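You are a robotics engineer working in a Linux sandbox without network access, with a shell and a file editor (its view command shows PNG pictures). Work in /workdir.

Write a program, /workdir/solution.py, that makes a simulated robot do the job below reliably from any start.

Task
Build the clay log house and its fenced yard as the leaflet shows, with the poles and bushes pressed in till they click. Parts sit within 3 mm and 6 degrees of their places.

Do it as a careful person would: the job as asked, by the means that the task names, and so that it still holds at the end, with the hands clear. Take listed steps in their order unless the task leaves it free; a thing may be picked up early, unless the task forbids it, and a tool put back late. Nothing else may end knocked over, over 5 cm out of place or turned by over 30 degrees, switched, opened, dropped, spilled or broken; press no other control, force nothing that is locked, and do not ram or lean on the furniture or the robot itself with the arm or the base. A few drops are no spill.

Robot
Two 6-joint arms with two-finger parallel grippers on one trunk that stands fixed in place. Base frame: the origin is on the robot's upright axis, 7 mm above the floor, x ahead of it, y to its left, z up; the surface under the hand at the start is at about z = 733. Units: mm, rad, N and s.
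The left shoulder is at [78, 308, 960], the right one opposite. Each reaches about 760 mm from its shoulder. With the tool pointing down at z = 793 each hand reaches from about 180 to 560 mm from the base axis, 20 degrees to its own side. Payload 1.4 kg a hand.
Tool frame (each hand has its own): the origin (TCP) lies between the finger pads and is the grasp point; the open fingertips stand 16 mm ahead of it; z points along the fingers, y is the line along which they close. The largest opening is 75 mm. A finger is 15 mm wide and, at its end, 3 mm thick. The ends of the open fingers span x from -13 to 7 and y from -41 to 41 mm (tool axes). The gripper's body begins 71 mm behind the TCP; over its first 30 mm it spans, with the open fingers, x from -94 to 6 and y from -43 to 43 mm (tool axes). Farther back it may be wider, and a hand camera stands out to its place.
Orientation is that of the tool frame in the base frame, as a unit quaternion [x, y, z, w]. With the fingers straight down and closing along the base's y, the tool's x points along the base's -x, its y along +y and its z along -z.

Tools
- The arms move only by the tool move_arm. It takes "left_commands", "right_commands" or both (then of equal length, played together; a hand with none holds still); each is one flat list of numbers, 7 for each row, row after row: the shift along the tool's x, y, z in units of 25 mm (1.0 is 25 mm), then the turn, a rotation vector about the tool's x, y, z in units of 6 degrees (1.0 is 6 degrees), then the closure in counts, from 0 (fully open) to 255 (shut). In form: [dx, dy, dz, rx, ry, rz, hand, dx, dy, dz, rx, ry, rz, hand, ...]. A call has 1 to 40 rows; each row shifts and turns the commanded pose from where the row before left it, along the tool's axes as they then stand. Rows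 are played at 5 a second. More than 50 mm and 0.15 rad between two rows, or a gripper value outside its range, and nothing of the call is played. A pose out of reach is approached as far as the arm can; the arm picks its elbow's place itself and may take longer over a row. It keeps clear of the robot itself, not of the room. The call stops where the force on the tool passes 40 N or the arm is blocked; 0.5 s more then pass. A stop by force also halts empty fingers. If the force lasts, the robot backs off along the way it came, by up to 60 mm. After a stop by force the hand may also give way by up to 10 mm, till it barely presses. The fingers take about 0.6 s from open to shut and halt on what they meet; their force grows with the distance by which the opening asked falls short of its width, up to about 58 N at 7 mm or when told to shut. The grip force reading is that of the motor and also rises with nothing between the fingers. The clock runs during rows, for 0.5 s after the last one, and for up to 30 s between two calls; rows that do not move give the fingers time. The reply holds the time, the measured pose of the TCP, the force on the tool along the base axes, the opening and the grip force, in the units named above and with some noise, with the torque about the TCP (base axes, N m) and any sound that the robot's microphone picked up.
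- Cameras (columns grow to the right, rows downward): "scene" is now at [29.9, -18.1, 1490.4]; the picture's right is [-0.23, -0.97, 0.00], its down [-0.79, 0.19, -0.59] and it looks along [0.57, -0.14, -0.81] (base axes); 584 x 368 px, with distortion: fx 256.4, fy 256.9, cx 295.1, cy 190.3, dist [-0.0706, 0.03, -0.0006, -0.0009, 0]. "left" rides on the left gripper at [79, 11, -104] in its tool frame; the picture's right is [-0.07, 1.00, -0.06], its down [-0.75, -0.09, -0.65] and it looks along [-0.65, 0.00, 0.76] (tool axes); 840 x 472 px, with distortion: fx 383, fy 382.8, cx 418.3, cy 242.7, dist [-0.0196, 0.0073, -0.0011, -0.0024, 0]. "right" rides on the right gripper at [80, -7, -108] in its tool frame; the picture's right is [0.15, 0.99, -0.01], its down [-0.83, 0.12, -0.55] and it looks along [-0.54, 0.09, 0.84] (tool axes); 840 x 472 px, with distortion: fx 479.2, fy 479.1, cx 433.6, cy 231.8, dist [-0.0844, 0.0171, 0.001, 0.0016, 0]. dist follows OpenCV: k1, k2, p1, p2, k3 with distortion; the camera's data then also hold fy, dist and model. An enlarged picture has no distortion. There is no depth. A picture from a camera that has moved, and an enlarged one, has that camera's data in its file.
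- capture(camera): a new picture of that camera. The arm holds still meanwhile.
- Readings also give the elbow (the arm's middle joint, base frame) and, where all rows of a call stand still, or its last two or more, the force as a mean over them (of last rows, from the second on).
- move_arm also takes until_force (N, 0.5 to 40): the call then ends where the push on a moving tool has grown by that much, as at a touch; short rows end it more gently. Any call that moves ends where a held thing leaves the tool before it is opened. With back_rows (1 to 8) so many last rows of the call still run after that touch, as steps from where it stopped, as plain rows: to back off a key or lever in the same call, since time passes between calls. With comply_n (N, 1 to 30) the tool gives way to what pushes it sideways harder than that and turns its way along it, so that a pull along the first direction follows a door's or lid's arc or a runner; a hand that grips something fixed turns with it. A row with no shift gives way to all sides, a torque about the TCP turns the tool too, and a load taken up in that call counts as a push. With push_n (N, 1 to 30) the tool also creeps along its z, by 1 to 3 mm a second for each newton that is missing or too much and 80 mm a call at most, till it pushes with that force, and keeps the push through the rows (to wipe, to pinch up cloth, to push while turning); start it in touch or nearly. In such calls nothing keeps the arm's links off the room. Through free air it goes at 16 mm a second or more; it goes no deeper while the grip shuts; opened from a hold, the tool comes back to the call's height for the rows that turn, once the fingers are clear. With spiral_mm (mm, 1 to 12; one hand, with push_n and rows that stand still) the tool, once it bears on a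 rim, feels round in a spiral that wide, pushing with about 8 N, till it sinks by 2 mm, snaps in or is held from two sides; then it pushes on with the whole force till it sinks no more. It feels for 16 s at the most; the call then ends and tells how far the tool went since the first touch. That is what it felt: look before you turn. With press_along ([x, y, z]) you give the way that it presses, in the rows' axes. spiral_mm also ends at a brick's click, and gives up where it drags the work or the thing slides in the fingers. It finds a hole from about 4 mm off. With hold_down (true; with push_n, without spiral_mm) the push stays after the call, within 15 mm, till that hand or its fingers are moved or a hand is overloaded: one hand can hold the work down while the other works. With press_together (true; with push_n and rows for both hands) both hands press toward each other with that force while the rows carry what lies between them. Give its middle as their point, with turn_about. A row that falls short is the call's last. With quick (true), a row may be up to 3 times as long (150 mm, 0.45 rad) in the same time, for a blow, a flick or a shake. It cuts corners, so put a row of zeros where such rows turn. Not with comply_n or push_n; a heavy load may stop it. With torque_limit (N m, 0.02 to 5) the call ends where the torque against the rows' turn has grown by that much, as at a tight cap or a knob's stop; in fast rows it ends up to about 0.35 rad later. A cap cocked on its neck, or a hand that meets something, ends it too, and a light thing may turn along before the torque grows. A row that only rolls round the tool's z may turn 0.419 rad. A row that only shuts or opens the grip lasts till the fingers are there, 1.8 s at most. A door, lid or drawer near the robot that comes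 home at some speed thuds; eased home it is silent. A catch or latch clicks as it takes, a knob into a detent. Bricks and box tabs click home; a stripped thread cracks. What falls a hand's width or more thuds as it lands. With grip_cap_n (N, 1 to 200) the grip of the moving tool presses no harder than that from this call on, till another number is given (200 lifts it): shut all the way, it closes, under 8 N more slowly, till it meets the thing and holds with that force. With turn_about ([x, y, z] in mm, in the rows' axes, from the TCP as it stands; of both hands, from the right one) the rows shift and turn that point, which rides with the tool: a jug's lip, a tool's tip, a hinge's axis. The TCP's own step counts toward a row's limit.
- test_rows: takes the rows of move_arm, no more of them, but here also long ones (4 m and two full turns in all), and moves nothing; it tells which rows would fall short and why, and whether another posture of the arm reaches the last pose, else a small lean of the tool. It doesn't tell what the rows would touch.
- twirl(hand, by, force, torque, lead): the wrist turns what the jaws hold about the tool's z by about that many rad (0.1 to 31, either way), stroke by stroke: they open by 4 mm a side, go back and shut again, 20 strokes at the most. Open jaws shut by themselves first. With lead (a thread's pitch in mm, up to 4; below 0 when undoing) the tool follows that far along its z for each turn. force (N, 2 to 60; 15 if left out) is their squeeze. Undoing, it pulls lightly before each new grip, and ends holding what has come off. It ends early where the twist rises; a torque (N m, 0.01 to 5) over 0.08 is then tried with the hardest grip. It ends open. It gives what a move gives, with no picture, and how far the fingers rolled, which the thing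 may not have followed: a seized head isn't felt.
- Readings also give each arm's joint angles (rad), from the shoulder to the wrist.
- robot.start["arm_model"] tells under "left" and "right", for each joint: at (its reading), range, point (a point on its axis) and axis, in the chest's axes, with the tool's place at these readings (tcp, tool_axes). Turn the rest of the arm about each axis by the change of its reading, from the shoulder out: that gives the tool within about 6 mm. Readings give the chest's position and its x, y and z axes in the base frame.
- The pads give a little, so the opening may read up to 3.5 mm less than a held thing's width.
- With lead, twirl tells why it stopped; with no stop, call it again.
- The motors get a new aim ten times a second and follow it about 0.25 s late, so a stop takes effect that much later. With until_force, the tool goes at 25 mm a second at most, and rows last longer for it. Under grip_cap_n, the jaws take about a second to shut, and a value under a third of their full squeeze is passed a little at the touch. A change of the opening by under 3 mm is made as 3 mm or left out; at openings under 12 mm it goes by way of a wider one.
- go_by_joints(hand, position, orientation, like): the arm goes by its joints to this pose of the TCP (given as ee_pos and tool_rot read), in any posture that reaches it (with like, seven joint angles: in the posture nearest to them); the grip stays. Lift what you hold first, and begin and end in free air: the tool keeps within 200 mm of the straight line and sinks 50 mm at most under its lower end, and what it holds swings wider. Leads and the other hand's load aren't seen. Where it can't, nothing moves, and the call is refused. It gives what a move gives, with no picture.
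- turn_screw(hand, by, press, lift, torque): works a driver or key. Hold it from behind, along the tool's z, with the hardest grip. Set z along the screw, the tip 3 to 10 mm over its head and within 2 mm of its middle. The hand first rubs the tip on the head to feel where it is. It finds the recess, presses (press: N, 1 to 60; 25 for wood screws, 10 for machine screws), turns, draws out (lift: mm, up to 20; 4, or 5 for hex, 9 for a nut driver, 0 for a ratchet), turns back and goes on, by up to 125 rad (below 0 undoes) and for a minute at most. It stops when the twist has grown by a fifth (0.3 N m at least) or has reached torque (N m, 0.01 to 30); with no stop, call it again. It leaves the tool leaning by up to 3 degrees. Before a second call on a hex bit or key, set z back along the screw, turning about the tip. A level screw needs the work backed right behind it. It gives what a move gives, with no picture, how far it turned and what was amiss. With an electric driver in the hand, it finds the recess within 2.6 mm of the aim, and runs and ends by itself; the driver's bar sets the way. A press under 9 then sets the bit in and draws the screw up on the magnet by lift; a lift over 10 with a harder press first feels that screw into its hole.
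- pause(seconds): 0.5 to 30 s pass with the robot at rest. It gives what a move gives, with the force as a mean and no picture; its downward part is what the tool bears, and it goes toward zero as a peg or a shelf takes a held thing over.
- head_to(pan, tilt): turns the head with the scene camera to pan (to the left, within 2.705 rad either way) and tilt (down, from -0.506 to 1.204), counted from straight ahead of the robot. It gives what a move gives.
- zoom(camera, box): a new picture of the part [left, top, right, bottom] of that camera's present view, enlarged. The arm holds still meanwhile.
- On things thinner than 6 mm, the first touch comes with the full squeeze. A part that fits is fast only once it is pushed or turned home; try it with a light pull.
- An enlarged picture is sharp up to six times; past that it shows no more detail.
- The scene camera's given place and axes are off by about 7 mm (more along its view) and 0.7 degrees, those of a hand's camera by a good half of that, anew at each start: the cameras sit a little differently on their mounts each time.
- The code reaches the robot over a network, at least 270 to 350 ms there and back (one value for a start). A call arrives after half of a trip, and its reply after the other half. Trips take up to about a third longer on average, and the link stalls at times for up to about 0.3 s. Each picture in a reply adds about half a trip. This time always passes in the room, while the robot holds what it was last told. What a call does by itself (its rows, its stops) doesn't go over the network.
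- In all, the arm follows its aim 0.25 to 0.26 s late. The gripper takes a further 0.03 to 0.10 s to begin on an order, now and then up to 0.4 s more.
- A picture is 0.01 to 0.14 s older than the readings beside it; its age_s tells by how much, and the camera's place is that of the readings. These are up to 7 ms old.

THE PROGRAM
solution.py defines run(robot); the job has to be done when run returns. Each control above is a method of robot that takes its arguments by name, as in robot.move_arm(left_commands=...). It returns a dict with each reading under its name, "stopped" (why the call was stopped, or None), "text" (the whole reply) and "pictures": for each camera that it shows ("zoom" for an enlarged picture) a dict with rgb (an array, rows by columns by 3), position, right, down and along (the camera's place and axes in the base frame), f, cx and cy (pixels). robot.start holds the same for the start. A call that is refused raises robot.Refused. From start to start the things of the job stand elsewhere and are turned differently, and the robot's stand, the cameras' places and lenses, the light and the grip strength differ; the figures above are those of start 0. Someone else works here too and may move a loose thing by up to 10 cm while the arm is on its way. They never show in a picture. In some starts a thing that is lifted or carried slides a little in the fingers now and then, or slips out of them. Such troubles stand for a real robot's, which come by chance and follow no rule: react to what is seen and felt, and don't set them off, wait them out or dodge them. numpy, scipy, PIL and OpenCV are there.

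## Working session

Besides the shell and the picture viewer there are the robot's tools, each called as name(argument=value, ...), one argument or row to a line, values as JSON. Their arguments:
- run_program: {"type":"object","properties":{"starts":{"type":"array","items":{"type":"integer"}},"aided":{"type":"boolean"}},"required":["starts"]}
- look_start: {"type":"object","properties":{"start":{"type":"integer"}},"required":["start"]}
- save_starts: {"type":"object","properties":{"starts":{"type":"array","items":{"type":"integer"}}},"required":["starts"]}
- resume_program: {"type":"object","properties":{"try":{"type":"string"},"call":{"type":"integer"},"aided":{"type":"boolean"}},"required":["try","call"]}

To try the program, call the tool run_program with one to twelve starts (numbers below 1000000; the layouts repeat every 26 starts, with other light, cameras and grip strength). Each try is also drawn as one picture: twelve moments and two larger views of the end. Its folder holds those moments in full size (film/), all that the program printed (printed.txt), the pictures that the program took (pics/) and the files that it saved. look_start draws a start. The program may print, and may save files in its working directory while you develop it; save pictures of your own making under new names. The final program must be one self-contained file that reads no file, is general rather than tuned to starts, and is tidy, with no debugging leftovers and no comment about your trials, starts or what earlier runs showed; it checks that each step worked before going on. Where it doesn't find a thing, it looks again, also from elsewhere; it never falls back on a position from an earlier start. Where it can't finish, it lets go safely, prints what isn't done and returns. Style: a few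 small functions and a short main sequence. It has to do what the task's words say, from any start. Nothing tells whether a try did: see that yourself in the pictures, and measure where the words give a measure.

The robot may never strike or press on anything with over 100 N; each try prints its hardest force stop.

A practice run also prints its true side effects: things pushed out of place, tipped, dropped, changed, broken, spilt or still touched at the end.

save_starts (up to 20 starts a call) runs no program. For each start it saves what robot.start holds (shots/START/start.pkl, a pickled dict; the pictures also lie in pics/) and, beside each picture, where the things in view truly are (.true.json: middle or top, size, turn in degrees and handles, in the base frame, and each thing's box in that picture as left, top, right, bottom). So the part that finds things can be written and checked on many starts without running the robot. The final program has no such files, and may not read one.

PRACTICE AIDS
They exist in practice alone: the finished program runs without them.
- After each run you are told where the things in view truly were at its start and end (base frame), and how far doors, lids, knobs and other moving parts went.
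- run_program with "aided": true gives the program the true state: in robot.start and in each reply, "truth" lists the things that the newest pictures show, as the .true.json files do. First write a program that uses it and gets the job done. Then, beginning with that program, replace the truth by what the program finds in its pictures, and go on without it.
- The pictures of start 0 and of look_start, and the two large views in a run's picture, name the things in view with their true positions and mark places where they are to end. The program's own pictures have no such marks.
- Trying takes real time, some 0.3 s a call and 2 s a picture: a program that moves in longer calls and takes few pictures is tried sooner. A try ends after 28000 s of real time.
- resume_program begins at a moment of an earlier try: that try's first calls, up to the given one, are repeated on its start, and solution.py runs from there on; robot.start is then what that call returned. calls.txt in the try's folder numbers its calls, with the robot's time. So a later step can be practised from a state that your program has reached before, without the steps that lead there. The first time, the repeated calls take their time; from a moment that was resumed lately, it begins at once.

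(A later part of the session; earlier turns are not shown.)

```bash
cd /workdir && cat src/a_geometry.py src/b_parts.py src/c_views.py
```

```text
"""Builds the clay log house and its fenced yard, in the leaflet's order.

The head camera finds the lawn and the parts. The lawn's speckles then serve as the target that calibrates both
arms and that ties each close picture to the work. One hand carries a part, the other watches it from the side.
Lengths are in mm, joint angles in rad, other angles in degrees. Poses are 4 x 4 matrices.
"""
from collections import Counter, namedtuple
from contextlib import suppress
from functools import cached_property, lru_cache
from itertools import chain, permutations, product

import cv2
import numpy as np
from numpy.linalg import inv, norm
from scipy.optimize import least_squares
from scipy.spatial.transform import Rotation


class Trouble(Exception):
    """A step did not work out."""


class Lost(Trouble):
    """Something is not where it was thought to be."""


class Stuck(Trouble):
    """The arms have no way to do a step."""


# ---------------------------------------------------------------- poses

def shift(x=0.0, y=0.0, z=0.0):
    pose = np.eye(4)
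    pose[:3, 3] = x, y, z
    return pose


def turn(axis, degrees):
    i, j = {'x': (1, 2), 'y': (2, 0), 'z': (0, 1)}[axis]
    pose, angle = np.eye(4), np.radians(degrees)
    pose[i, i] = pose[j, j] = np.cos(angle)
    pose[j, i], pose[i, j] = np.sin(angle), -np.sin(angle)
    return pose


def twist(vector):
    """The pose that a shift and a rotation vector stand for."""
    pose = shift(*vector[:3])
    pose[:3, :3] = cv2.Rodrigues(np.radians(vector[3:6]))[0]
    return pose


def untwist(pose):
    return np.r_[pose[:3, 3], np.degrees(Rotation.from_matrix(pose[:3, :3]).as_rotvec())]


def apply(pose, points):
    return np.asarray(points, float) @ pose[:3, :3].T + pose[:3, 3]


def nudged(pose, vector):
    """The pose, shifted and turned about its own origin along the outer axes."""
    return shift(*pose[:3, 3]) @ twist(vector) @ shift(*-pose[:3, 3]) @ pose


def difference(pose, other):
    """The nudge that takes other to pose."""
    return np.r_[pose[:3, 3] - other[:3, 3], untwist(pose @ inv(other))[3:]]


def heading(vector):
    return np.degrees(np.arctan2(vector[1], vector[0]))


def upright(pose):
    return shift(*pose[:3, 3]) @ turn('z', heading(pose[:, 0]))


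def unit(vectors):
    return vectors / np.maximum(norm(vectors, axis=-1, keepdims=True), 1e-9)


DOWN = turn('y', 180)


# ---------------------------------------------------------------- the parts
# A shape is a list of convex pieces, each given by its corner points. A part's x runs along it, its y through it
# and its z upward, from the middle of the face on which it sits.

def rod(start, end, radius, cap, flat=1.0):
    """A bar along x or z with rounded ends; flat narrows it across y."""
    start, end = np.array(start, float), np.array(end, float)
    along, angles = unit(end - start), np.radians(np.arange(0, 360, 22.5))
    ring = radius * (np.outer(np.cos(angles), (0, 1, 0)) + flat * np.outer(np.sin(angles), np.cross(along, (0, 1, 0))))
    return np.vstack([tip + sign * along * cap * inset + ring * (1 - cap / radius * lack)
                      for tip, sign in ((start, 1), (end, -1)) for inset, lack in ((0, 0.8), (0.3, 0.27), (0.85, 0))])


def block(xs, ys, zs):
    return np.array(list(product(xs, ys, zs)), float)


def prism(outline, half):
    return np.array([(x, y, z) for x, z in outline for y in (-half, half)], float)


def logs(start, end, *courses):
    return [rod((start, 0, 9 * k + 4.5), (end, 0, 9 * k + 4.5), 5.5, 3.8, 0.85) for k in courses]


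def peg(x, length):
    return rod((x, 0, -length), (x, 0, 2), 3, 1.8)


def fence(half, pickets):
    return ([rod((x, 0, 0), (x, 0, 31), 4.5, 3) for x in (-half, half)]
            + [rod((x, 0, 3.5), (x, 0, 27.5), 3.2, 2.8) for x in pickets]
            + [rod((-half, 0, z), (half, 0, z), 1.8, 1) for z in (10.5, 21.5)])


def gable_top():
    return ([prism([(side * 52, 27), (side * 5.5, 62.5), (side * 5.5, 27)], 5.1) for side in (-1, 1)]
            + [block((-6, 6), (-5, 5), (27, 56))])


def roof_slopes():
    outline = np.array([(60.6, 0), (63, 3.3), (0, 51), (0, 45.7)])
    return [prism(outline * (side, 1), 25)[:, [1, 0, 2]] for side in (-1, 1)]


def roof_moss():
    outline = np.array([(59, 6), (60.5, 8), (5, 49.5), (5, 46.5)])
    verges = [prism(outline * (side, 1), 2.5)[:, [1, 0, 2]] + (22.5, 0, 0) for side in (-1, 1)]
    return [np.vstack([block((-25, 25), (-6, 6), (48, 60)), block((-23, 23), (-4, 4), (62.3,))]), *verges]


def directions(count):
    """Unit vectors, spread evenly from straight up to straight down."""
    up, around = np.linspace(1, -1, count), 2.39996 * np.arange(count)
    return np.c_[np.sqrt(1 - up ** 2) * np.cos(around), np.sqrt(1 - up ** 2) * np.sin(around), up]


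def patch(x, y, half_x, half_y):
    return block((x - half_x, x + half_x), (y - half_y, y + half_y), (RACK_TOP,))


RACK_TOP, LAWN_THICKNESS = 14, 18
HALVES = {'lawn': (95, 100), 'wall rack': (140, 120), 'yard rack': (140, 120)}
BALL_MIDDLE = shift(z=10.8)
BALL_LYING = shift(z=12) @ turn('y', 51) @ inv(BALL_MIDDLE)
ROSES = np.array([apply(turn('z', 30 * k) @ turn('y', slope), (0, 0, 11.38))
                  for k, slope in enumerate([0] + [47.3, 88.6] * 6)])
SLOTS = list(product((-68, 68), (-87, -29, 29, 87)))
WALLS = ('lower side wall', 'window wall', 'plain end wall', 'doorway wall', 'gable')
SHAPES = {  # pieces by their stuff; later ones show in front of earlier ones
    'lower side wall': {'clay': logs(-43, 43, 0, 1, 2) + logs(-27, 27, 3)},
    'window wall': {'clay': logs(-43, 43, 0, 1) + logs(-27, 27, 2)},
    'plain end wall': {'clay': logs(-36, 36, 0, 1, 2) + logs(-52, 52, 3)},
    'doorway wall': {'clay': logs(-36, -11, 0, 1, 2) + logs(11, 36, 0, 1, 2) + logs(-52, 52, 3)},
    'gable': {'clay': logs(-36, 36, 0, 1) + logs(-52, 52, 2) + gable_top()},
    'door': {'dark': [block((-10, 10), (-3, 3), (-8, 26))]},
    'short fence': {'wood': [peg(-19, 8), peg(19, 8)], 'fence': fence(19, [0])},
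    'long fence': {'wood': [peg(-36, 8), peg(36, 8)], 'fence': fence(36, [-12, 12])},
    'pole': {'wood': [peg(0, 7)], 'dark': [rod((0, 0, 0), (0, 0, 42), 6, 2.5), rod((0, 0, 40), (0, 0, 60), 6, 4)],
             'fence': [rod((0, 0, 41.5), (0, 0, 48.5), 6.7, 1)]},
    'bush': {'wood': [peg(0, 7)], 'roses': [apply(BALL_MIDDLE, 11.7 * directions(200))]},
    'beam': {'wood': [rod((-47.5, 0, 5), (47.5, 0, 5), 5, 1)]},
    'roof half': {'tile': roof_slopes(), 'moss': roof_moss()},
    'wall rack': {'wood': [patch(0, 0, 140, 120)], 'dark': [patch(x, y, 53, 6.2) for x, y in SLOTS]},
    'yard rack': {'wood': [patch(0, 0, 140, 120)],
                  'dark': [patch(78.5, -37.5, 49, 3), patch(25.5, -91.5, 3, 3), patch(90.5, -91.5, 3, 3)]},
    'lawn': {'moss': [block((-95, 95), (-100, 100), (-LAWN_THICKNESS, 0))]},
    'dowel': {'wood': [rod((0, 0, 0), (0, 0, 60), 2, 2)]},
    'table': {'wood': [block((0, 1000), (-900, 900), (-300, 0))]},
    'trunk': {'dark': [block((-100, 165), (-415, 415), (868, 897))]},
    'neck': {'dark': [block((-100, 60), (-70, 70), (897, 1500))]},
    'room wall': {'paint': [block((-700, 700), (0, 500), (-500, 900))]},
}
TONES = {  # least and most redness and brightness, beside the lawn's
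    'clay': ((0.7, -0.35), (1.3, 0)), 'fence': ((0.55, -0.2), (1.1, 0.3)), 'dark': ((0.45, -0.6), (1, -0.15)),
    'wood': ((0.35, -0.05), (0.75, 0.3)), 'tile': ((0.45, -0.3), (1, 0.1)), 'moss': ((-0.2, -0.2), (0.15, 0.1)),
    'roses': ((0, -0.2), (1.1, 0.15))}
SEATS = {  # where parts stand in the racks
    'wall rack': [(WALLS, shift(x, y, 5)) for x, y in SLOTS],
    'yard rack': [((kind,), shift(x, y, RACK_TOP)) for kind, xs, y in (
        ('long fence', (-85, 20), 15.5), ('door', (108,), 15.5), ('short fence', (-102, -24.5), -39),
        ('pole', (-99, -44), -91.5)) for x in xs],
}


def pair(x, y, z=0, yaw=0):
    return [shift(side * x, y, z) @ turn('z', yaw) for side in (-1, 1)]


STEPS = [  # the leaflet's steps: each part with its place on the lawn
    [('lower side wall', place) for place in pair(42, 38, 0, 90)],
    [('door', shift(0, 5))],
    [('doorway wall', shift(0, 5)), ('plain end wall', shift(0, 71))],
    [('short fence', place) for place in pair(43, -86)] + [('long fence', place) for place in pair(82, -12, 0, 90)],
    [('bush', place) for place in pair(42, -48)] + [('pole', place) for place in pair(82, 84)],
    [('window wall', place) for place in pair(42, 38, 36, 90)],
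    [('gable', shift(0, y, 36)) for y in (5, 71)],
    [('beam', shift(0, 38, 92) @ turn('z', 90))],
    [('roof half', shift(0, 38 + side * 26, 57) @ turn('z', side * 90)) for side in (-1, 1)],
]
KIT = [kind for step in STEPS for kind, _ in step]
STANDING = {  # what stays up on a flat top, with the turns in which to look for it
    'roof half': range(0, 360, 8), **dict.fromkeys(WALLS, range(0, 180, 4)), 'beam': range(0, 180, 3), 'bush': [0]}
FALLEN = {  # the pitches and rolls in which a part comes to rest on a flat top
    **dict.fromkeys(KIT, ((0, 90),)), 'roof half': ((0, 0), (-90, 0), (90, 0), (0, -137), (0, 137)),
    'pole': ((90, 0),), 'beam': ((0, 0),), 'bush': ((51, 0),)}


def pieces_of(kind, pose):
    return [apply(pose, piece) for pieces in SHAPES[kind].values() for piece in pieces]


@lru_cache(None)
def marks(kind):
    """Points spread over a part."""
    points = np.hstack([np.linspace(piece, piece.mean(0), 6) for piece in pieces_of(kind, np.eye(4))]).reshape(-1, 3)
    chosen, distances = [], 1000 - points[:, 2]
    while distances.max() > 9:
        chosen.append(points[distances.argmax()])
        distances = np.minimum(distances, norm(points - chosen[-1], axis=1))
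    return np.array(chosen)


def grounded(kind, pose):
    """The pose, shifted so that the part touches the ground with its middle over the origin."""
    return shift(*-apply(pose, marks(kind).mean(0))[:2], -np.vstack(pieces_of(kind, pose))[:, 2].min()) @ pose


def attitudes(kind, tilts, step):
    """Poses of a part on the ground at these pitches and rolls, turned all round."""
    rests = [grounded(kind, turn('y', pitch) @ turn('x', roll)) for pitch, roll in tilts]
    return [turn('z', yaw) @ rest for rest in rests for yaw in range(0, 360, 45 if kind == 'bush' else step)]


class Thing:
    def __init__(self, kind, pose):
        self.kind, self.pose = kind, pose

    @property
    def pieces(self):
        return pieces_of(self.kind, self.pose)

    @property
    def points(self):
        return apply(self.pose, marks(self.kind))

    @property
    def middle(self):
        return self.points.mean(0)


def all_pieces(things):
    return [piece for thing in things for piece in thing.pieces]

# ---------------------------------------------------------------- pictures

class View:
    """A picture without distortion, with its lens matrix and its camera's pose."""

    def __init__(self, rgb, lens, pose):
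        self.rgb, self.lens, self.pose = rgb, lens, pose
        self.cover = self.grass = None  # what hides the thing sought; the lawn's colour in this picture's light

    @cached_property
    def colours(self):
        """Redness, blueness and, with less weight, brightness; shade changes them little."""
        return np.log(blur(self.rgb, 0.6) + 12) @ np.float32([[1, -1, 0], [0, -0.7, 0.7], [0.15, 0.2, 0.05]]).T

    def mask(self, pieces):
        image = np.zeros(self.rgb.shape[:2], np.uint8)
        for piece in pieces:
            if apply(inv(self.pose), piece)[:, 2].min() > 5:
                cv2.fillConvexPoly(image, cv2.convexHull(self.project(piece).round().astype(np.int32)), 1)
        return image

    def hide(self, pieces):
        """Marks what other things take up of the picture."""
        self.cover = cv2.dilate(self.mask(pieces), np.ones((5, 5)))

    def project(self, points):
        rays = apply(inv(self.pose), points) @ self.lens.T
        return rays[..., :2] / np.maximum(rays[..., 2:], 5)

    def ray(self, pixels):
        pixels = np.asarray(pixels, float)
        return unit(np.insert(pixels, 2, 1, -1) @ inv(self.lens).T @ self.pose[:3, :3].T)

    def ground(self, point, height):
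        """Where the line of sight through a point comes to a height."""
        sight = point - self.pose[:3, 3]
        return point + sight * (height - point[2]) / sight[2]

    def scale(self, point):
        """Pixels to the mm at a point."""
        return self.lens[0, 0] / max(apply(inv(self.pose), point)[2], 20)

    def flat(self, plane, half, step):
        """The picture laid onto a square of a plane, and the map from there to its own pixels."""
        grid = [[step, 0, -half], [0, step, -half], [0, 0, 1]]
        mapping = self.lens @ (inv(self.pose) @ plane)[:3, [0, 1, 3]] @ grid
        size = round(2 * half / step) + 1
        flags = cv2.INTER_LINEAR | cv2.WARP_INVERSE_MAP
        return cv2.warpPerspective(self.rgb, mapping, (size, size), flags=flags), mapping

    def locate(self, points, pixels, guess, level):
        """The pose, near a guess, of a board whose points show at these pixels; it lies about like the pose level."""
        def misfits(change):
            pose = guess @ twist(change)
            return np.r_[(self.project(apply(pose, points)) - pixels).ravel(), 100 * pose[:3, 2] @ level[:3, :2]]

        return guess @ twist(least_squares(misfits, np.zeros(6), loss='soft_l1').x)


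def as_view(picture):
    pose = shift(*picture['position'])
    pose[:3, :3] = Rotation.from_matrix(np.c_[picture['right'], picture['down'], picture['along']]).as_matrix()
    lens = np.array([[picture['f'], 0, picture['cx']], [0, picture['f'], picture['cy']], [0, 0, 1]])
    return View(picture['rgb'], lens, pose)


def enlarge(robot, camera, whole, point, times):
    """A new picture round a point, so many times larger than the camera's whole view."""
    size = np.array(robot.start['pictures'][camera]['rgb'].shape[1::-1])
    half = size / 2 / np.clip(times, 1, 6)
    middle = np.clip(whole.project(point), half, size - half)
    box = np.r_[middle - half, middle + half].round(2).tolist()
    return as_view(robot.zoom(camera=camera, box=box)['pictures']['zoom'])


def blur(image, sigma):
    return cv2.GaussianBlur(image.astype(np.float32), (0, 0), sigma)


def sample(image, pixels, outside=0):
    pixels = np.asarray(pixels, np.float32)
    values = cv2.remap(image, pixels.reshape(len(pixels), -1, 2), None, cv2.INTER_LINEAR, borderValue=outside)
    return values.reshape(pixels.shape[:-1] + image.shape[2:])


def summit(scores):
    """Column and row of the highest score, to a fraction of a pixel."""
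    inner = scores[1:-1, 1:-1]
    row, column = np.add(np.unravel_index(inner.argmax(), inner.shape), 1)
    before, top, after = np.c_[scores[row, column - 1:column + 2], scores[row - 1:row + 2, column]]
    return [column, row] + vertex(before, top, after)


def vertex(before, top, after):
    return np.clip((before - after) / (2 * np.minimum(before - 2 * top + after, -1e-6)), -1, 1)


def through(mapping, pixels):
    return cv2.perspectiveTransform(np.array([pixels], float), mapping)[0]


class Head:
    """The scene camera."""

    def __init__(self, robot):
        self.robot, self.correction = robot, np.eye(4)
        robot.head_to(pan=0, tilt=1.05)
        self.whole = self.overview()

    def overview(self):
        rows, columns = self.robot.start['pictures']['scene']['rgb'].shape[:2]
        return as_view(self.robot.zoom(camera='scene', box=[0, 0, columns, rows])['pictures']['zoom'])

    def look(self, point, times):
        view = enlarge(self.robot, 'scene', self.whole, point, times)
        view.pose = self.correction @ view.pose
        return view

    def plan(self, height):
        whole = self.overview()
        whole.pose = self.correction @ whole.pose
        return plan_of(whole, lambda point: self.look(point, 4), height)


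def plan_of(whole, look, height):
    """The table as if a camera looked straight down on it, at 1 mm a pixel, pieced together from enlarged pictures."""
    x, y, z = whole.pose[:3, 3]
    lens = np.array([[z - height, 0, 800 - y], [0, z - height, 880 - x], [0, 0, 1]])
    plan = View(None, lens, shift(x, y, z) @ turn('z', 90) @ DOWN)
    wide, _ = repaint(whole, plan)
    plan.rgb, best = wide.copy(), 0
    for point in product((270, 500, 720), (-520, -160, 200, 560), [height]):
        if sample(wide, plan.project([point])).any():
            tile, margin = repaint(look(point), plan)
            tile = np.dstack([matched(tile[..., k], wide[..., k], margin > 8) for k in range(3)])
            plan.rgb[margin > best] = tile[margin > best]
            best = np.maximum(best, margin)
    return plan


def repaint(view, plan):
    """A picture turned into the plan's, and how far each pixel lies from its border."""
    mapping = view.lens @ view.pose[:3, :3].T @ plan.pose[:3, :3] @ inv(plan.lens)
    margin = cv2.distanceTransform(np.pad(np.ones(np.subtract(view.rgb.shape[:2], 4), np.uint8), 2), cv2.DIST_C, 3)
    flags = cv2.INTER_LINEAR | cv2.WARP_INVERSE_MAP
    return [cv2.warpPerspective(image, mapping, (1520, 730), flags=flags) for image in (view.rgb, margin)]


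def matched(channel, model, where):
    """A colour channel, exposed like the model's."""
    gain = np.median((model[where] + 1.0) / (channel[where] + 1.0))
    return np.clip(channel * gain, 0, 255).astype(np.uint8)


# ---------------------------------------------------------------- the lawn

HOLES = np.array([(side * x, y, 0.0) for side in (-1, 1)
                  for x, y in ((62, -86), (24, -86), (82, -48), (42, -48), (82, 24), (82, 84))])
STONES = np.array([(1.5, -88, 0), (-1.5, -66, 0), (1.5, -44, 0), (-1.5, -22, 0)])
DOWELS = np.array([(x, y, 0.0) for x in (-42, 42) for y in (5, 71)])
GRAIN = 0.4  # mm a pixel in maps of the lawn


def speckles(rgb):
    light = np.log(rgb[..., :2].sum(2) + 20.0)
    return np.clip(blur(light, 0.8) - blur(light, 3), -0.15, 0.15)


def spot_lawn(view):
    """Roughly where the lawn's top is: the greenest square, with its stones to the front."""
    plane, half, step = shift(450, 0, 755), 400, 2
    rgb = view.flat(plane, half, step)[0] + 10.0
    green = blur(np.log(rgb[..., 1] / rgb[..., 0]) + 0.3 * np.log(rgb[..., 1] / rgb[..., 2]), 1.5)
    _, level, _, (column, row) = cv2.minMaxLoc(cv2.blur(green, (75, 75)))
    mask = (green > (level + np.median(green)) / 2).astype(np.uint8)
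    labels = cv2.connectedComponents(cv2.morphologyEx(mask, cv2.MORPH_OPEN, np.ones((9, 9))))[1]
    counts = np.bincount(labels[max(row - 30, 0):row + 30, max(column - 30, 0):column + 30].ravel(), minlength=2)
    middle, size, angle = cv2.minAreaRect(np.argwhere(labels == counts[1:].argmax() + 1)[:, ::-1])
    if not 160 < step * min(size) <= step * max(size) < 250:
        raise Trouble('the lawn is not in sight')
    poses = [plane @ shift(*np.multiply(middle, step) - half) @ turn('z', angle + k) for k in (0, 90, 180, 270)]
    spots = [((apply(inv(plane) @ pose, STONES) + half) / step).round().astype(int) for pose in poses]
    return poses[np.argmin([green[at[:, 1], at[:, 0]].mean() for at in spots])]


class Lawn(Thing):
    """The lawn's pose, and the pattern of its grass by which any picture of it is located."""

    def __init__(self, head):
        super().__init__('lawn', spot_lawn(head.whole))
        view = head.look(self.pose[:3, 3], 5.5)
        self.pose = spot_lawn(view)
        for reach in (20, 6, 3):
            self.pose = self.by_holes(view, reach)
        self.pattern = speckles(view.flat(self.pose, 100, GRAIN)[0])

    def by_holes(self, view, reach):
        rgb, mapping = view.flat(self.pose, 120, GRAIN)
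        shade = np.clip(rgb[..., 1] / cv2.medianBlur(rgb[..., 1], 51).clip(1), 0.45, 0.9).astype(np.float32)
        hole = blur(np.hypot(*np.mgrid[-14:15, -14:15]) > 3.35 / GRAIN, 1)
        scores = cv2.matchTemplate(shade, hole, cv2.TM_CCOEFF_NORMED)
        corners = ((HOLES[:, :2] + 120) / GRAIN).round().astype(int) - 14 - reach
        found = [summit(scores[j:j + 2 * reach + 1, i:i + 2 * reach + 1]) + (i + 14, j + 14) for i, j in corners]
        pose = self.agreed(view, HOLES, found, mapping, self.pose, 3, 7)
        if pose is None:
            raise Trouble("the lawn's holes are not in sight")
        return pose

    def agreed(self, view, points, found, mapping, guess, slack, quorum):
        """The pose on which most of the matches agree, or None."""
        if len(points) < quorum:
            return None
        points, found = np.array(points, float), np.array(found, float)
        good = cv2.findHomography(points[:, :2] / GRAIN, found, cv2.RANSAC, slack, maxIters=5000)[1].ravel() > 0
        if good.sum() < quorum or np.linalg.eigvalsh(np.cov(points[good, :2].T))[0] < 40:
            return None
        return view.locate(points[good], through(mapping, found[good]), guess, self.pose)

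    def by_patches(self, view, guess, reach, slack):
        rgb, mapping = view.flat(guess, 100 + reach * GRAIN, GRAIN)
        seen, points, found = speckles(rgb), [], []
        for j, i in product(range(6, 464, 19), range(18, 452, 18)):
            patch = self.pattern[j:j + 33, i:i + 33]
            scores = cv2.matchTemplate(seen[j:j + 33 + 2 * reach, i:i + 33 + 2 * reach], patch, cv2.TM_CCOEFF_NORMED)
            if patch.std() > 0.015 and 0.55 < scores[1:-1, 1:-1].max() < 0.999:
                points.append(((i + 16) * GRAIN - 100, (j + 16) * GRAIN - 100, 0))
                found.append(summit(scores) + (i + 16, j + 16))
        return self.agreed(view, points, found, mapping, guess, slack, 16)

    def by_keypoints(self, view):
        rgb, mapping = view.flat(self.pose, 260, GRAIN)
        sift = cv2.SIFT_create(8000)
        (known, marks), (seen, candidates) = [sift.detectAndCompute((128 + 800 * image).astype(np.uint8), None)
                                              for image in (self.pattern, speckles(rgb))]
        if len(seen) < 20:
            return None
        pairs = [a for a, b in cv2.BFMatcher().knnMatch(marks, candidates, 2) if a.distance < 0.8 * b.distance]
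        points = [(*np.multiply(known[pair.queryIdx].pt, GRAIN) - 100, 0) for pair in pairs]
        return self.agreed(view, points, [seen[pair.trainIdx].pt for pair in pairs], mapping, self.pose, 4, 10)

    def seen_in(self, view):
        """The lawn's pose as this picture has it, or None."""
        pose = self.by_patches(view, self.pose, 20, 2)
        if pose is None:
            pose = self.by_keypoints(view)
        for reach, slack in ((8, 2), (3, 1)):
            pose = None if pose is None else self.by_patches(view, pose, reach, slack)
        return pose
```

```bash
cd /workdir && cat src/d_outlines.py src/e_arm.py
```

```text
# ---------------------------------------------------------------- finding shapes by their outlines

def outline(view, kind, pose, spacing):
    """Points along a shape's outline in a picture, with their outward directions there and their stuff."""
    stuffs = np.array([k for k, pieces in enumerate(SHAPES[kind].values()) for _ in pieces])
    scale, points, normals, owners, hulls = view.scale(pose[:3, 3]), [], [], [], []
    for owner, corners in enumerate(pieces_of(kind, pose)):
        pixels = view.project(corners)
        order = cv2.convexHull(pixels.astype(np.float32), returnPoints=False).ravel()
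        sides = pixels[np.roll(order, -1)] - pixels[order]
        run = np.cumsum([0, *norm(sides, axis=1)])
        share, side = np.modf(np.interp(np.arange(1e-3, run[-1], spacing * scale), run, range(len(run))))
        side, outward = side.astype(int), unit(sides[:, ::-1] * (1, -1))
        start, end = corners[order[side]], corners[np.roll(order, -1)[side]]
        points.append(start + share[:, None] * (end - start))
        normals.append(outward[side])
        owners += [owner] * len(side)
        hulls.append((outward, (outward * pixels[order]).sum(1)))
    points, normals, owners = np.vstack(points), np.vstack(normals), np.array(owners)
    beside, free = view.project(points) + 0.8 * scale * normals, np.ones(len(points), bool)
    for owner, (outward, levels) in enumerate(hulls):
        free &= ((beside @ outward.T - levels).max(1) > 0.1 * scale) | (stuffs[owners] > stuffs[owner])
    return points[free], normals[free], stuffs[owners[free]]


@lru_cache(4)
def edge_field(view, shrink, pixel):
    """The direction of the edge at each pixel of the shrunken picture, as a vector at the doubled angle."""
    colours = blur(cv2.resize(view.colours, None, fx=shrink, fy=shrink, interpolation=cv2.INTER_AREA), 0.6)
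    down, right = np.gradient(colours, pixel, axis=(0, 1))
    field = np.dstack([(right ** 2 - down ** 2).sum(2), 2 * (right * down).sum(2)])
    field /= (right ** 2 + down ** 2).sum(2, keepdims=True) + 0.018 ** 2
    return field.astype(np.float32)


def sweep(view, kind, poses, reach, pixel):
    """Slides the outline from each pose by up to so many mm; gives for each the best score, with its pose."""
    shrink = 1 / pixel / view.scale(poses[0][:3, 3])
    field, steps, found = edge_field(view, shrink, pixel).copy(), int(reach / pixel) + 1, []
    field[cv2.resize(view.cover, field.shape[1::-1]) > 0] = 0
    for pose in poses:
        points, normals, _ = outline(view, kind, pose, pixel)
        pixels = (view.project(points) * shrink + (shrink - 1) / 2).round().astype(int)
        low, size = pixels.min(0), np.ptp(pixels, axis=0) + 1
        template = np.zeros((size[1], size[0], 2), np.float32)
        np.add.at(template, tuple((pixels - low).T[::-1]), np.c_[normals ** 2 @ (1, -1), 2 * normals.prod(1)])
        start = np.clip(low - steps, -size // 2, field.shape[1::-1])
        span = np.maximum(np.minimum(low + steps, field.shape[1::-1] - size // 2) - start, 2) + size
        window = cv2.warpAffine(field, np.c_[np.eye(2), -start], span.tolist(), flags=cv2.INTER_NEAREST)
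        scores = cv2.matchTemplate(window, template, cv2.TM_CCORR) / len(points)
        sight = points.mean(0) - view.pose[:3, 3]
        ray = view.ray(view.project(points.mean(0)) + (start + summit(scores) - low) / shrink)
        found.append((scores.max(), shift(*ray * (sight[2] / ray[2] if ray[2] < -0.3 else norm(sight)) - sight) @ pose))
    return found


def best_first(options):
    return sorted(options, key=lambda option: -option[0])


def search(view, kind, poses, reach, pixel=1.5):
    return best_first(sweep(view, kind, poses, reach, pixel))


def edges_near(view, kind, pose, floor, reach):
    """For each point of the visible outline, how far outside it the shape's colour ends, and how clearly."""
    scale = view.scale(pose[:3, 3])
    points, normals, stuffs = outline(view, kind, pose, 1.2)
    pixels = view.project(points)
    free = (points[:, 2] > floor) & (sample(view.cover, pixels + normals * scale, 1) == 0)
    points, normals, stuffs, pixels = points[free], normals[free], stuffs[free], pixels[free]
    if len(points) == 0:
        return points, normals, np.zeros(0), np.zeros(0)
    step = max(0.2, 0.5 / scale)
    count = int(reach / step) + 5
    offsets = step * np.arange(-count, count + 1)
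    profiles = sample(view.colours, pixels[:, None] + scale * offsets[:, None] * normals[:, None])
    unlike = np.zeros(profiles.shape[:2])
    for stuff in set(stuffs):
        own = profiles[stuffs == stuff]
        inner = own[:, abs(offsets + 1.5).argmin()]
        tones = np.array_split(inner[inner[:, 0].argsort()], 3 if list(SHAPES[kind])[stuff] == 'roses' else 1)
        unlike[stuffs == stuff] = np.min([norm(own - np.median(tone, 0), axis=2) for tone in tones if len(tone)], 0)
    rise = unlike[:, 5:-1] - unlike[:, 1:-5]
    before, top, after = rise[:, :-2], rise[:, 1:-1].clip(0), rise[:, 2:]
    clear = (top >= np.maximum(before, after)) * top / (top + 0.08) / (1 + (unlike[:, :-8] / 0.4) ** 2)
    best = np.arange(len(points)), (clear / (1 + (offsets[4:-4] / reach) ** 2)).argmax(1)
    return points, normals, offsets[4:-4][best[1]] + step * vertex(before[best], top[best], after[best]), clear[best]


def fit(views, kind, guess, spread, floor=0, reaches=(4, 3, 2, 1.5)):
    """The pose that best suits the pictures and a guess with this spread, and how much of the outline shows."""
    pose, firmness = guess, np.diag(1.0 / np.square(spread))
    for reach in reaches:
        slopes, offsets, clear = [], [], []
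        for view in views:
            points, normals, gaps, strengths = edges_near(view, kind, pose, floor, reach)
            own = apply(inv(pose), points)
            moves = [view.project(apply(pose @ twist(0.01 * axis), own)) - view.project(points) for axis in np.eye(6)]
            slopes.append((moves * normals).sum(2).T / 0.01 / view.scale(pose[:3, 3]))
            offsets.append(gaps)
            clear.append(strengths)
        slopes, offsets, clear = np.vstack(slopes), np.concatenate(offsets), np.concatenate(clear)
        change, pull = np.zeros(6), firmness @ untwist(inv(pose) @ guess)
        for slack in reach * np.array([1, 0.5, 0.35, 0.35]):
            weighted = slopes.T * clear / (1 + ((offsets - slopes @ change) / slack) ** 2) ** 2 * 2
            change = np.linalg.solve(weighted @ slopes + firmness, weighted @ offsets + pull)
        pose = pose @ twist(change)
    return (clear * (abs(offsets - slopes @ change) < 1)).sum() / (len(clear) + 10), pose


def rose_hearts(view, middle):
    """The pixels of the pale dots amid red that show round a point, the clearest first."""
    scale, angles = view.scale(middle), np.radians(np.arange(0, 360, 30))
    pale = blur(np.log(view.rgb[..., 2] + 20.0), 0.6 * scale)
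    dots = pale - blur(pale, 1.5 * scale)
    peaks = np.argwhere(((dots == cv2.dilate(dots, np.ones((9, 9)))) & (dots > 0.12))[1:-1, 1:-1])[:, ::-1] + 1
    found = []
    for column, row in peaks[norm(peaks - view.project(middle), axis=1) < 28 * scale]:
        petals = sample(view.colours, (column, row) + 1.9 * scale * np.c_[np.cos(angles), np.sin(angles)])[:, 0]
        if np.percentile(petals, 75) > view.colours[row, column, 0] + 0.4:
            found.append((dots[row, column], summit(dots[row - 1:row + 2, column - 1:column + 2]) + (column - 1, row - 1)))
    return np.array([pixel for _, pixel in best_first(found)[:10]]).reshape(-1, 2)


def bush_in(view, guess, spread):
    """How well a bush shows near a guess, and its pose by the pattern of its roses."""
    def misses(pose):
        roses = apply(pose @ BALL_MIDDLE, ROSES)
        facing = unit(ROSES) @ unit(apply(inv(pose @ BALL_MIDDLE), view.pose[:3, 3]))
        gaps = (view.project(roses)[:, None] - hearts) / view.scale(middle)
        return gaps[range(len(ROSES)), norm(gaps, axis=2).argmin(1)], (2.5 * facing - 0.75).clip(0, 1)

    def misfits(change):
        gaps, shown = misses(rough @ twist(change))
        return np.r_[(gaps.T * shown).ravel() / 0.05, ((rough @ twist(change) @ BALL_MIDDLE)[:3, 3] - middle) / spread]

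    middle = (guess @ BALL_MIDDLE)[:3, 3]
    hearts, options = rose_hearts(view, middle), [(0, guess)]
    triples = [three for three in map(np.array, permutations(hearts, 3)) if np.ptp(three, axis=0).max() < 13 * view.scale(middle)]
    for three, corners in product(triples, ([0, 1, 3], [1, 2, 3], [2, 3, 4])):
        for turned, shifted in zip(*cv2.solveP3P(ROSES[corners], three, view.lens, None, cv2.SOLVEPNP_AP3P)[1:]):
            pose = view.pose @ twist(np.r_[shifted, np.degrees(turned)].ravel())
            if norm(pose[:3, 3] - middle) < 40:
                gaps, shown = misses(pose @ inv(BALL_MIDDLE))
                options.append((shown @ np.interp(norm(gaps, axis=1), (0, 1), (0.1, -0.05)), pose @ inv(BALL_MIDDLE)))
    score, rough = best_first(options)[0]
    if score < 0.15:
        return 0, guess
    pose = rough @ twist(least_squares(misfits, np.zeros(6), loss='cauchy', f_scale=2).x) @ BALL_MIDDLE
    axis = np.cross(guess[:3, 2], pose[:3, 2])
    tilt = unit(axis) * np.degrees(np.arctan2(norm(axis), guess[:3, 2] @ pose[:3, 2]))
    return score, nudged(guess @ BALL_MIDDLE, np.r_[pose[:3, 3] - middle, tilt]) @ inv(BALL_MIDDLE)

# ---------------------------------------------------------------- the arms

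UPPER_ARM, FOREARM, FOREARM_BEND, WRIST = 264, 252.24, 0.2402, 74
HAND, CAMERA = shift(44, 0, 166.3), (85, 0, -115)
JOINT_LOW = np.array([-2.58, -1.53, 0.3, -1.53, 0.04, -2.05])
JOINT_HIGH = np.array([3.0, 2.05, 3.05, 1.53, 3.1, 2.05])
STIFFNESS = np.array([80e3, 80e3, 80e3, 10e3, 10e3, 10e3])  # N mm / rad
LAG = np.array([0.005, 0.013, 0.006, 0.006, 0.010, 0.007])  # by which friction holds the joints back
RUN_UP = np.array([0.012, 0, 0.012, 0.025, 0.025, 0.025])  # which gets them all moving
PLAY = np.array([0.0015, 0.004, 0.002, 0.008, 0.008, 0.005])  # within which it is of no use to correct them


class Arm:
    """One arm with its gripper and camera. Poses and angles are the true ones unless they are called read."""

    def __init__(self, robot, name):
        self.robot, self.name = robot, name
        self.side = 1 if name == 'right' else -1
        self.shoulder = self.read_shoulder = np.array([60, -300 * self.side, 960.0])
        self.offsets = np.zeros(6)
        self.opening = 75
        self.note(robot.start)
        self.command = self.read
        camera = as_view(robot.start['pictures'][name])
        self.lens = camera.lens
        self.mount = self.read_mount = inv(self.read) @ camera.pose

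    def links(self, angles):
        """The shoulder, the elbow and the two wrist joints."""
        slopes = np.cumsum(angles[1:4]) - [0, FOREARM_BEND, 0]
        steps = np.c_[np.sin(slopes), np.zeros(3), np.cos(slopes)] * [[UPPER_ARM], [FOREARM], [WRIST]]
        swing = turn('z', np.degrees(self.side * angles[0]))
        return self.shoulder + apply(swing, np.cumsum([(20, 0, 0), *steps], 0))

    def forward(self, angles):
        swing, *pitches, lean, roll = np.degrees(angles)
        wrist = shift(*self.links(angles)[-1]) @ turn('z', self.side * swing) @ turn('y', sum(pitches))
        return wrist @ turn('x', self.side * (lean - 90)) @ turn('z', self.side * roll) @ HAND

    def inverse(self, pose):
        """The joint angles for a pose; one that is too far off is drawn in at its height."""
        x, y, z = apply(pose, -HAND[:3, 3]) - self.shoulder
        axes = turn('z', -heading((x, y))) @ pose
        pitch = np.arctan2(axes[0, 2], axes[2, 2]) % (2 * np.pi)
        up = np.clip(z - WRIST * np.cos(pitch), -500, 500)
        out = min(np.hypot(x, y) - 20 - WRIST * np.sin(pitch), np.sqrt(513 ** 2 - up ** 2))
        bend = np.arccos(max((out ** 2 + up ** 2 - UPPER_ARM ** 2 - FOREARM ** 2) / (2 * UPPER_ARM * FOREARM), -1))
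        upper = np.arctan2(out, up) - np.arctan2(FOREARM * np.sin(bend), UPPER_ARM + FOREARM * np.cos(bend))
        lean, roll = -np.arcsin(np.clip(axes[1, 2], -1, 1)), np.arctan2(axes[1, 0], axes[1, 1])
        return np.array([self.side * np.arctan2(y, x), upper, bend + FOREARM_BEND,
                         pitch - upper - bend - FOREARM_BEND, np.pi / 2 + self.side * lean, self.side * roll])

    def slack(self, pose):
        """How many mm a pose lies within the arm's reach; a joint's limit counts like a lever of 200 mm."""
        angles = self.inverse(pose)
        links = self.links(angles)
        stretch = 506 - norm(links[2] - links[0]) - norm(links[3] - apply(pose, -HAND[:3, 3]))
        spare = norm(np.linspace(links[0], links[1], 9) - apply(pose, CAMERA), axis=1).min() - 85
        return min(stretch, spare, 200 * (np.minimum(angles - JOINT_LOW, JOINT_HIGH - angles).min() - 0.08))

    def jacobian(self, angles, held=np.eye(4)):
        """How a pose that rides with the tool is nudged by each joint."""
        here = self.forward(angles) @ held
        return np.array([difference(self.forward(angles + step) @ held, here) for step in 1e-5 * np.eye(6)]).T / 1e-5

    def adjust(self, errors):
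        """Takes on the errors of the six joints (degrees), of the camera's mount (a twist) and of the shoulder."""
        self.offsets, self.mount = np.radians(errors[:6]), self.read_mount @ twist(errors[6:12])
        change = self.read_shoulder + errors[12:] - self.shoulder
        self.shoulder = self.shoulder + change
        self.read, self.command = shift(*change) @ self.read, shift(*change) @ self.command

    def note(self, reply):
        self.reply = reply
        self.read = self.forward(np.delete(reply[self.name + '_joint angles'], 2))
        self.read[:3, 3] = reply[self.name + '_ee_pos'] + self.shoulder - self.read_shoulder
        self.width = reply[self.name + '_grip_width']

    @property
    def angles(self):
        return self.inverse(self.read) + self.offsets

    @property
    def pose(self):
        return self.forward(self.angles)

    @property
    def aim(self):
        """The joint angles last commanded."""
        return self.inverse(self.command) + self.offsets

    def jump(self, angles):
        """Goes quickly by the joints through free air."""
        target = self.forward(angles - self.offsets)
        position = target[:3, 3] - self.shoulder + self.read_shoulder
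        try:
            self.note(self.robot.go_by_joints(hand=self.name, position=position.tolist(),
                                              orientation=Rotation.from_matrix(target[:3, :3]).as_quat().tolist(),
                                              like=np.insert(angles - self.offsets, 2, 0).tolist()))
            self.command = target
        except self.robot.Refused:
            self.play([angles])
        self.heed()

    def heed(self):
        if self.reply['stopped'] or 'out of reach' in self.reply['text']:
            self.command = self.read
            raise Trouble(self.reply['stopped']) if self.reply['stopped'] else Stuck(f'the {self.name} arm falls short')

    def play(self, path, **options):
        """Goes through a list of joint angles, one row each, or more where a step is too long for one."""
        rows = []
        for last, angles in zip([self.aim, *path], path):
            for count in range(2, 200):
                poses = [self.forward(between - self.offsets) for between in np.linspace(last, angles, count)[1:]]
                steps = np.array([untwist(inv(a) @ b) for a, b in zip([self.command, *poses], poses)])
                if norm(steps[:, :3], axis=1).max() < 48 and norm(steps[:, 3:], axis=1).max() < 8.4:
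                    break
            rows += [[*step[:3] / 25, *step[3:] / 6, round(255 * (1 - self.opening / 75))] for step in steps]
            self.command = poses[-1]
        for first in range(0, len(rows), 40):
            commands = {self.name + '_commands': np.ravel(rows[first:first + 40]).tolist()}
            self.note(self.robot.move_arm(**commands, **options))
            self.heed()

    def leading(self, angles):
        """The command that takes the joints to these angles against their friction."""
        way = np.sign(angles - self.angles)
        lead = way * np.clip((self.aim - self.angles) * way, LAG, 3 * LAG)
        return np.where(abs(angles - self.angles) > PLAY, angles + lead, self.aim)

    def straining(self, angles, force):
        """What has to be added to the command for the soft joints to exert a force."""
        return np.array(force) @ self.jacobian(angles, shift(z=12))[:3] / STIFFNESS

    def line(self, start, goal, step, force=(0, 0, 0)):
        """Commands for a straight way, so many mm a row, at whose end the tool exerts a force."""
        change = difference(goal, start)
        shares = np.linspace(0, 1, int(max(norm(change) / step, norm(force) / 5)) + 2)
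        path = np.array([self.inverse(nudged(start, change * share)) for share in shares])
        lead = LAG * np.clip(np.diff(path, axis=0) * len(path) / 0.01, -1, 1)
        return list(path[1:] + lead + np.outer(shares[1:], self.straining(path[-1], force)))

    def slide(self, goal, step=15, force=(0, 0, 0)):
        self.play(self.line(self.pose, goal, step, force))

    def settle(self, goal, within):
        """Corrects the tool's pose till it is within so many mm and degrees."""
        for _ in range(3):
            if (abs(difference(goal, self.pose)) > within).any():
                self.play([self.leading(self.inverse(goal))])

    def stroke(self, goal, length):
        """Comes straight down to a pose, always with the same run-up, so that the joints trail alike each time."""
        path = [self.inverse(shift(z=height) @ goal) for height in np.arange(0, length + 13, 4)[::-1]]
        run_up = RUN_UP * np.sign(path[0] - path[-1] + 1e-3)
        self.jump(path[0] + run_up)
        self.play([path[1] + run_up / 2, *path[3:]])

    def set_jaws(self, opening):
        """Takes the strain off the arm, then moves the fingers."""
        strain = abs(self.aim - self.angles).max()
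        if strain > 0.03 or not self.opening:
            self.play(list(np.linspace(self.aim, self.angles, int(strain / 0.06) + 2)[1:]))
        self.opening = min(opening, 75)
        self.play([self.aim])

    def haul(self, way, force):
        """Drags or pushes something over the table, with the force that it turns out to need."""
        start, way = self.pose, np.append(way, 0)
        force = force * unit(way)
        for share in [*np.linspace(0, 1, int(norm(way) / 25) + 2)[1:], 1]:
            goal = shift(*share * way) @ start
            angles = self.inverse(goal)
            self.play(list(np.linspace(self.aim, angles + self.straining(angles, force), 5)[1:]))
            force = np.clip(force + 0.12 * difference(goal, self.pose)[:3], -22, 22)

    def look(self, point, radius):
        """A new picture that shows so many mm round a point."""
        whole = View(None, self.lens, self.pose @ self.mount)
        view = enlarge(self.robot, self.name, whole, point, self.lens[1, 2] / radius / whole.scale(point))
        self.read = shift(*self.shoulder - self.read_shoulder) @ view.pose @ inv(self.read_mount)
        view.pose = self.pose @ self.mount
        return view

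    def gazing(self, point, distance, bearing, dip, roll=0):
        """The tool's pose from which the camera sees a point beyond the fingers, along a bearing and downward."""
        camera = shift(*point) @ turn('z', bearing - 90) @ turn('x', -90 - dip) @ shift(z=-distance)
        return camera @ turn('z', 180 + roll) @ turn('x', -10) @ inv(self.mount)

    @property
    def parked(self):
        return shift(330, self.shoulder[1], 1190) @ turn('y', -48) @ DOWN

    def rise(self):
        self.jump(self.inverse(self.parked))


# ---------------------------------------------------------------- calibration

FINGERTIPS = np.array([(6.3, -39, 15.7), (6.3, 39, 15.7)])


def fingertip_rays(views, tool):
    """The directions, in the camera's axes, of the tips of the open fingers, which alone are dull in all views."""
    light = np.max([blur(2.0 * view.rgb.max(2) - view.rgb.min(2), 1) for view in views], 0)
    view, rays = views[-1], []
    for tip, flank in zip(view.project(apply(tool, FINGERTIPS)), view.project(apply(tool, FINGERTIPS - (6, 0, 10)))):
        along = unit(tip - flank)
        offset = np.dstack(np.mgrid[:light.shape[0], :light.shape[1]][::-1]) - tip
        near = norm(offset, axis=2) < 0.17 * view.lens[0, 0]
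        dark = near & (light < np.percentile(light[near], (2, 50)) @ (0.6, 0.4))
        labels = cv2.connectedComponents(dark.astype(np.uint8))[1]
        finger = offset[labels == np.bincount(labels[dark]).argmax()]
        front = (finger @ along).max()
        end = finger[finger @ along > front - 0.005 * view.lens[0, 0]].mean(0)
        rays.append(view.ray(tip + end + along * (front - end @ along)) @ view.pose[:3, :3])
    return np.array(rays)


def varied_postures(arm, point, count):
    """Postures, as unlike as may be, in which the arm looks at a point from high over the table's middle."""
    postures = []
    for x, y, z, roll in product((170, 250, 330, 410), (-30, 50, 130, 210, 290), (1000, 1070, 1140), (-60, -20, 20, 60)):
        sight = point - (x, -arm.side * y, z)
        dip = np.degrees(np.arcsin(-unit(sight)[2]))
        pose = arm.gazing(point, norm(sight), heading(sight), dip, roll)
        angles = arm.inverse(pose)
        if dip > 35 and pose[2, 3] > 910 and arm.slack(pose) > 5 and abs(arm.links(angles)[:, 1]).max() < 340:
            postures.append(angles)
    chosen = [arm.aim]
    for _ in range(count):
        chosen.append(max(postures, key=lambda angles: norm((angles - chosen) * (2, 2, 1, 1, 1, 0.4), axis=1).min()))
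    return sorted(chosen[1:], key=lambda angles: angles[5])


def sightings(arm, lawn):
    """Joint readings, each with the lawn's pose in the camera's frame, and the directions of the fingertips."""
    found, tips = [], []
    for number, angles in enumerate(varied_postures(arm, lawn.pose[:3, 3], 9)):
        arm.jump(angles)
        view = arm.look(lawn.pose[:3, 3], 140)
        seen = lawn.seen_in(view)
        if seen is not None:
            found.append((arm.angles, inv(view.pose) @ seen))
        if number % 3 == 2:
            tips.append(arm.look(apply(arm.pose, FINGERTIPS.mean(0)), 38))
    if len(found) < 4:
        raise Trouble(f'the {arm.name} camera does not make out the lawn')
    rays = fingertip_rays(tips, arm.pose)
    arm.rise()
    return found, rays


def calibrate(arms, head, lawn):
    """Finds the errors of the joints' readings and of the cameras' places, with the lawn's true pose."""
    data = [sightings(arm, lawn) for arm in arms]
    by_head, level = lawn.pose, upright(lawn.pose)

    def misfits(values):
        lawn.pose = level @ shift(*values[30:33]) @ turn('z', values[33])
        out = [values[30:] / (10, 10, 10, 0.8)]
        for arm, (found, rays), errors in zip(arms, data, values[:30].reshape(2, 15)):
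            arm.adjust(errors)
            out.append(errors / np.repeat((3, 6, 0.3, 8, 1.5), (6, 3, 3, 2, 1)))
            out.append((unit(apply(inv(arm.mount), FINGERTIPS)) - rays).ravel() / 0.002)
            out += [difference(arm.forward(angles + arm.offsets), lawn.pose @ inv(arm.mount @ seen))
                    / np.repeat((1, 0.2), 3) for angles, seen in found]
        return np.concatenate(out)

    rough = least_squares(misfits, np.zeros(34), loss='soft_l1', f_scale=3, ftol=1e-3).x
    misfits(least_squares(misfits, rough, loss='cauchy', f_scale=3, ftol=1e-4).x)
    head.correction = lawn.pose @ inv(by_head)
```

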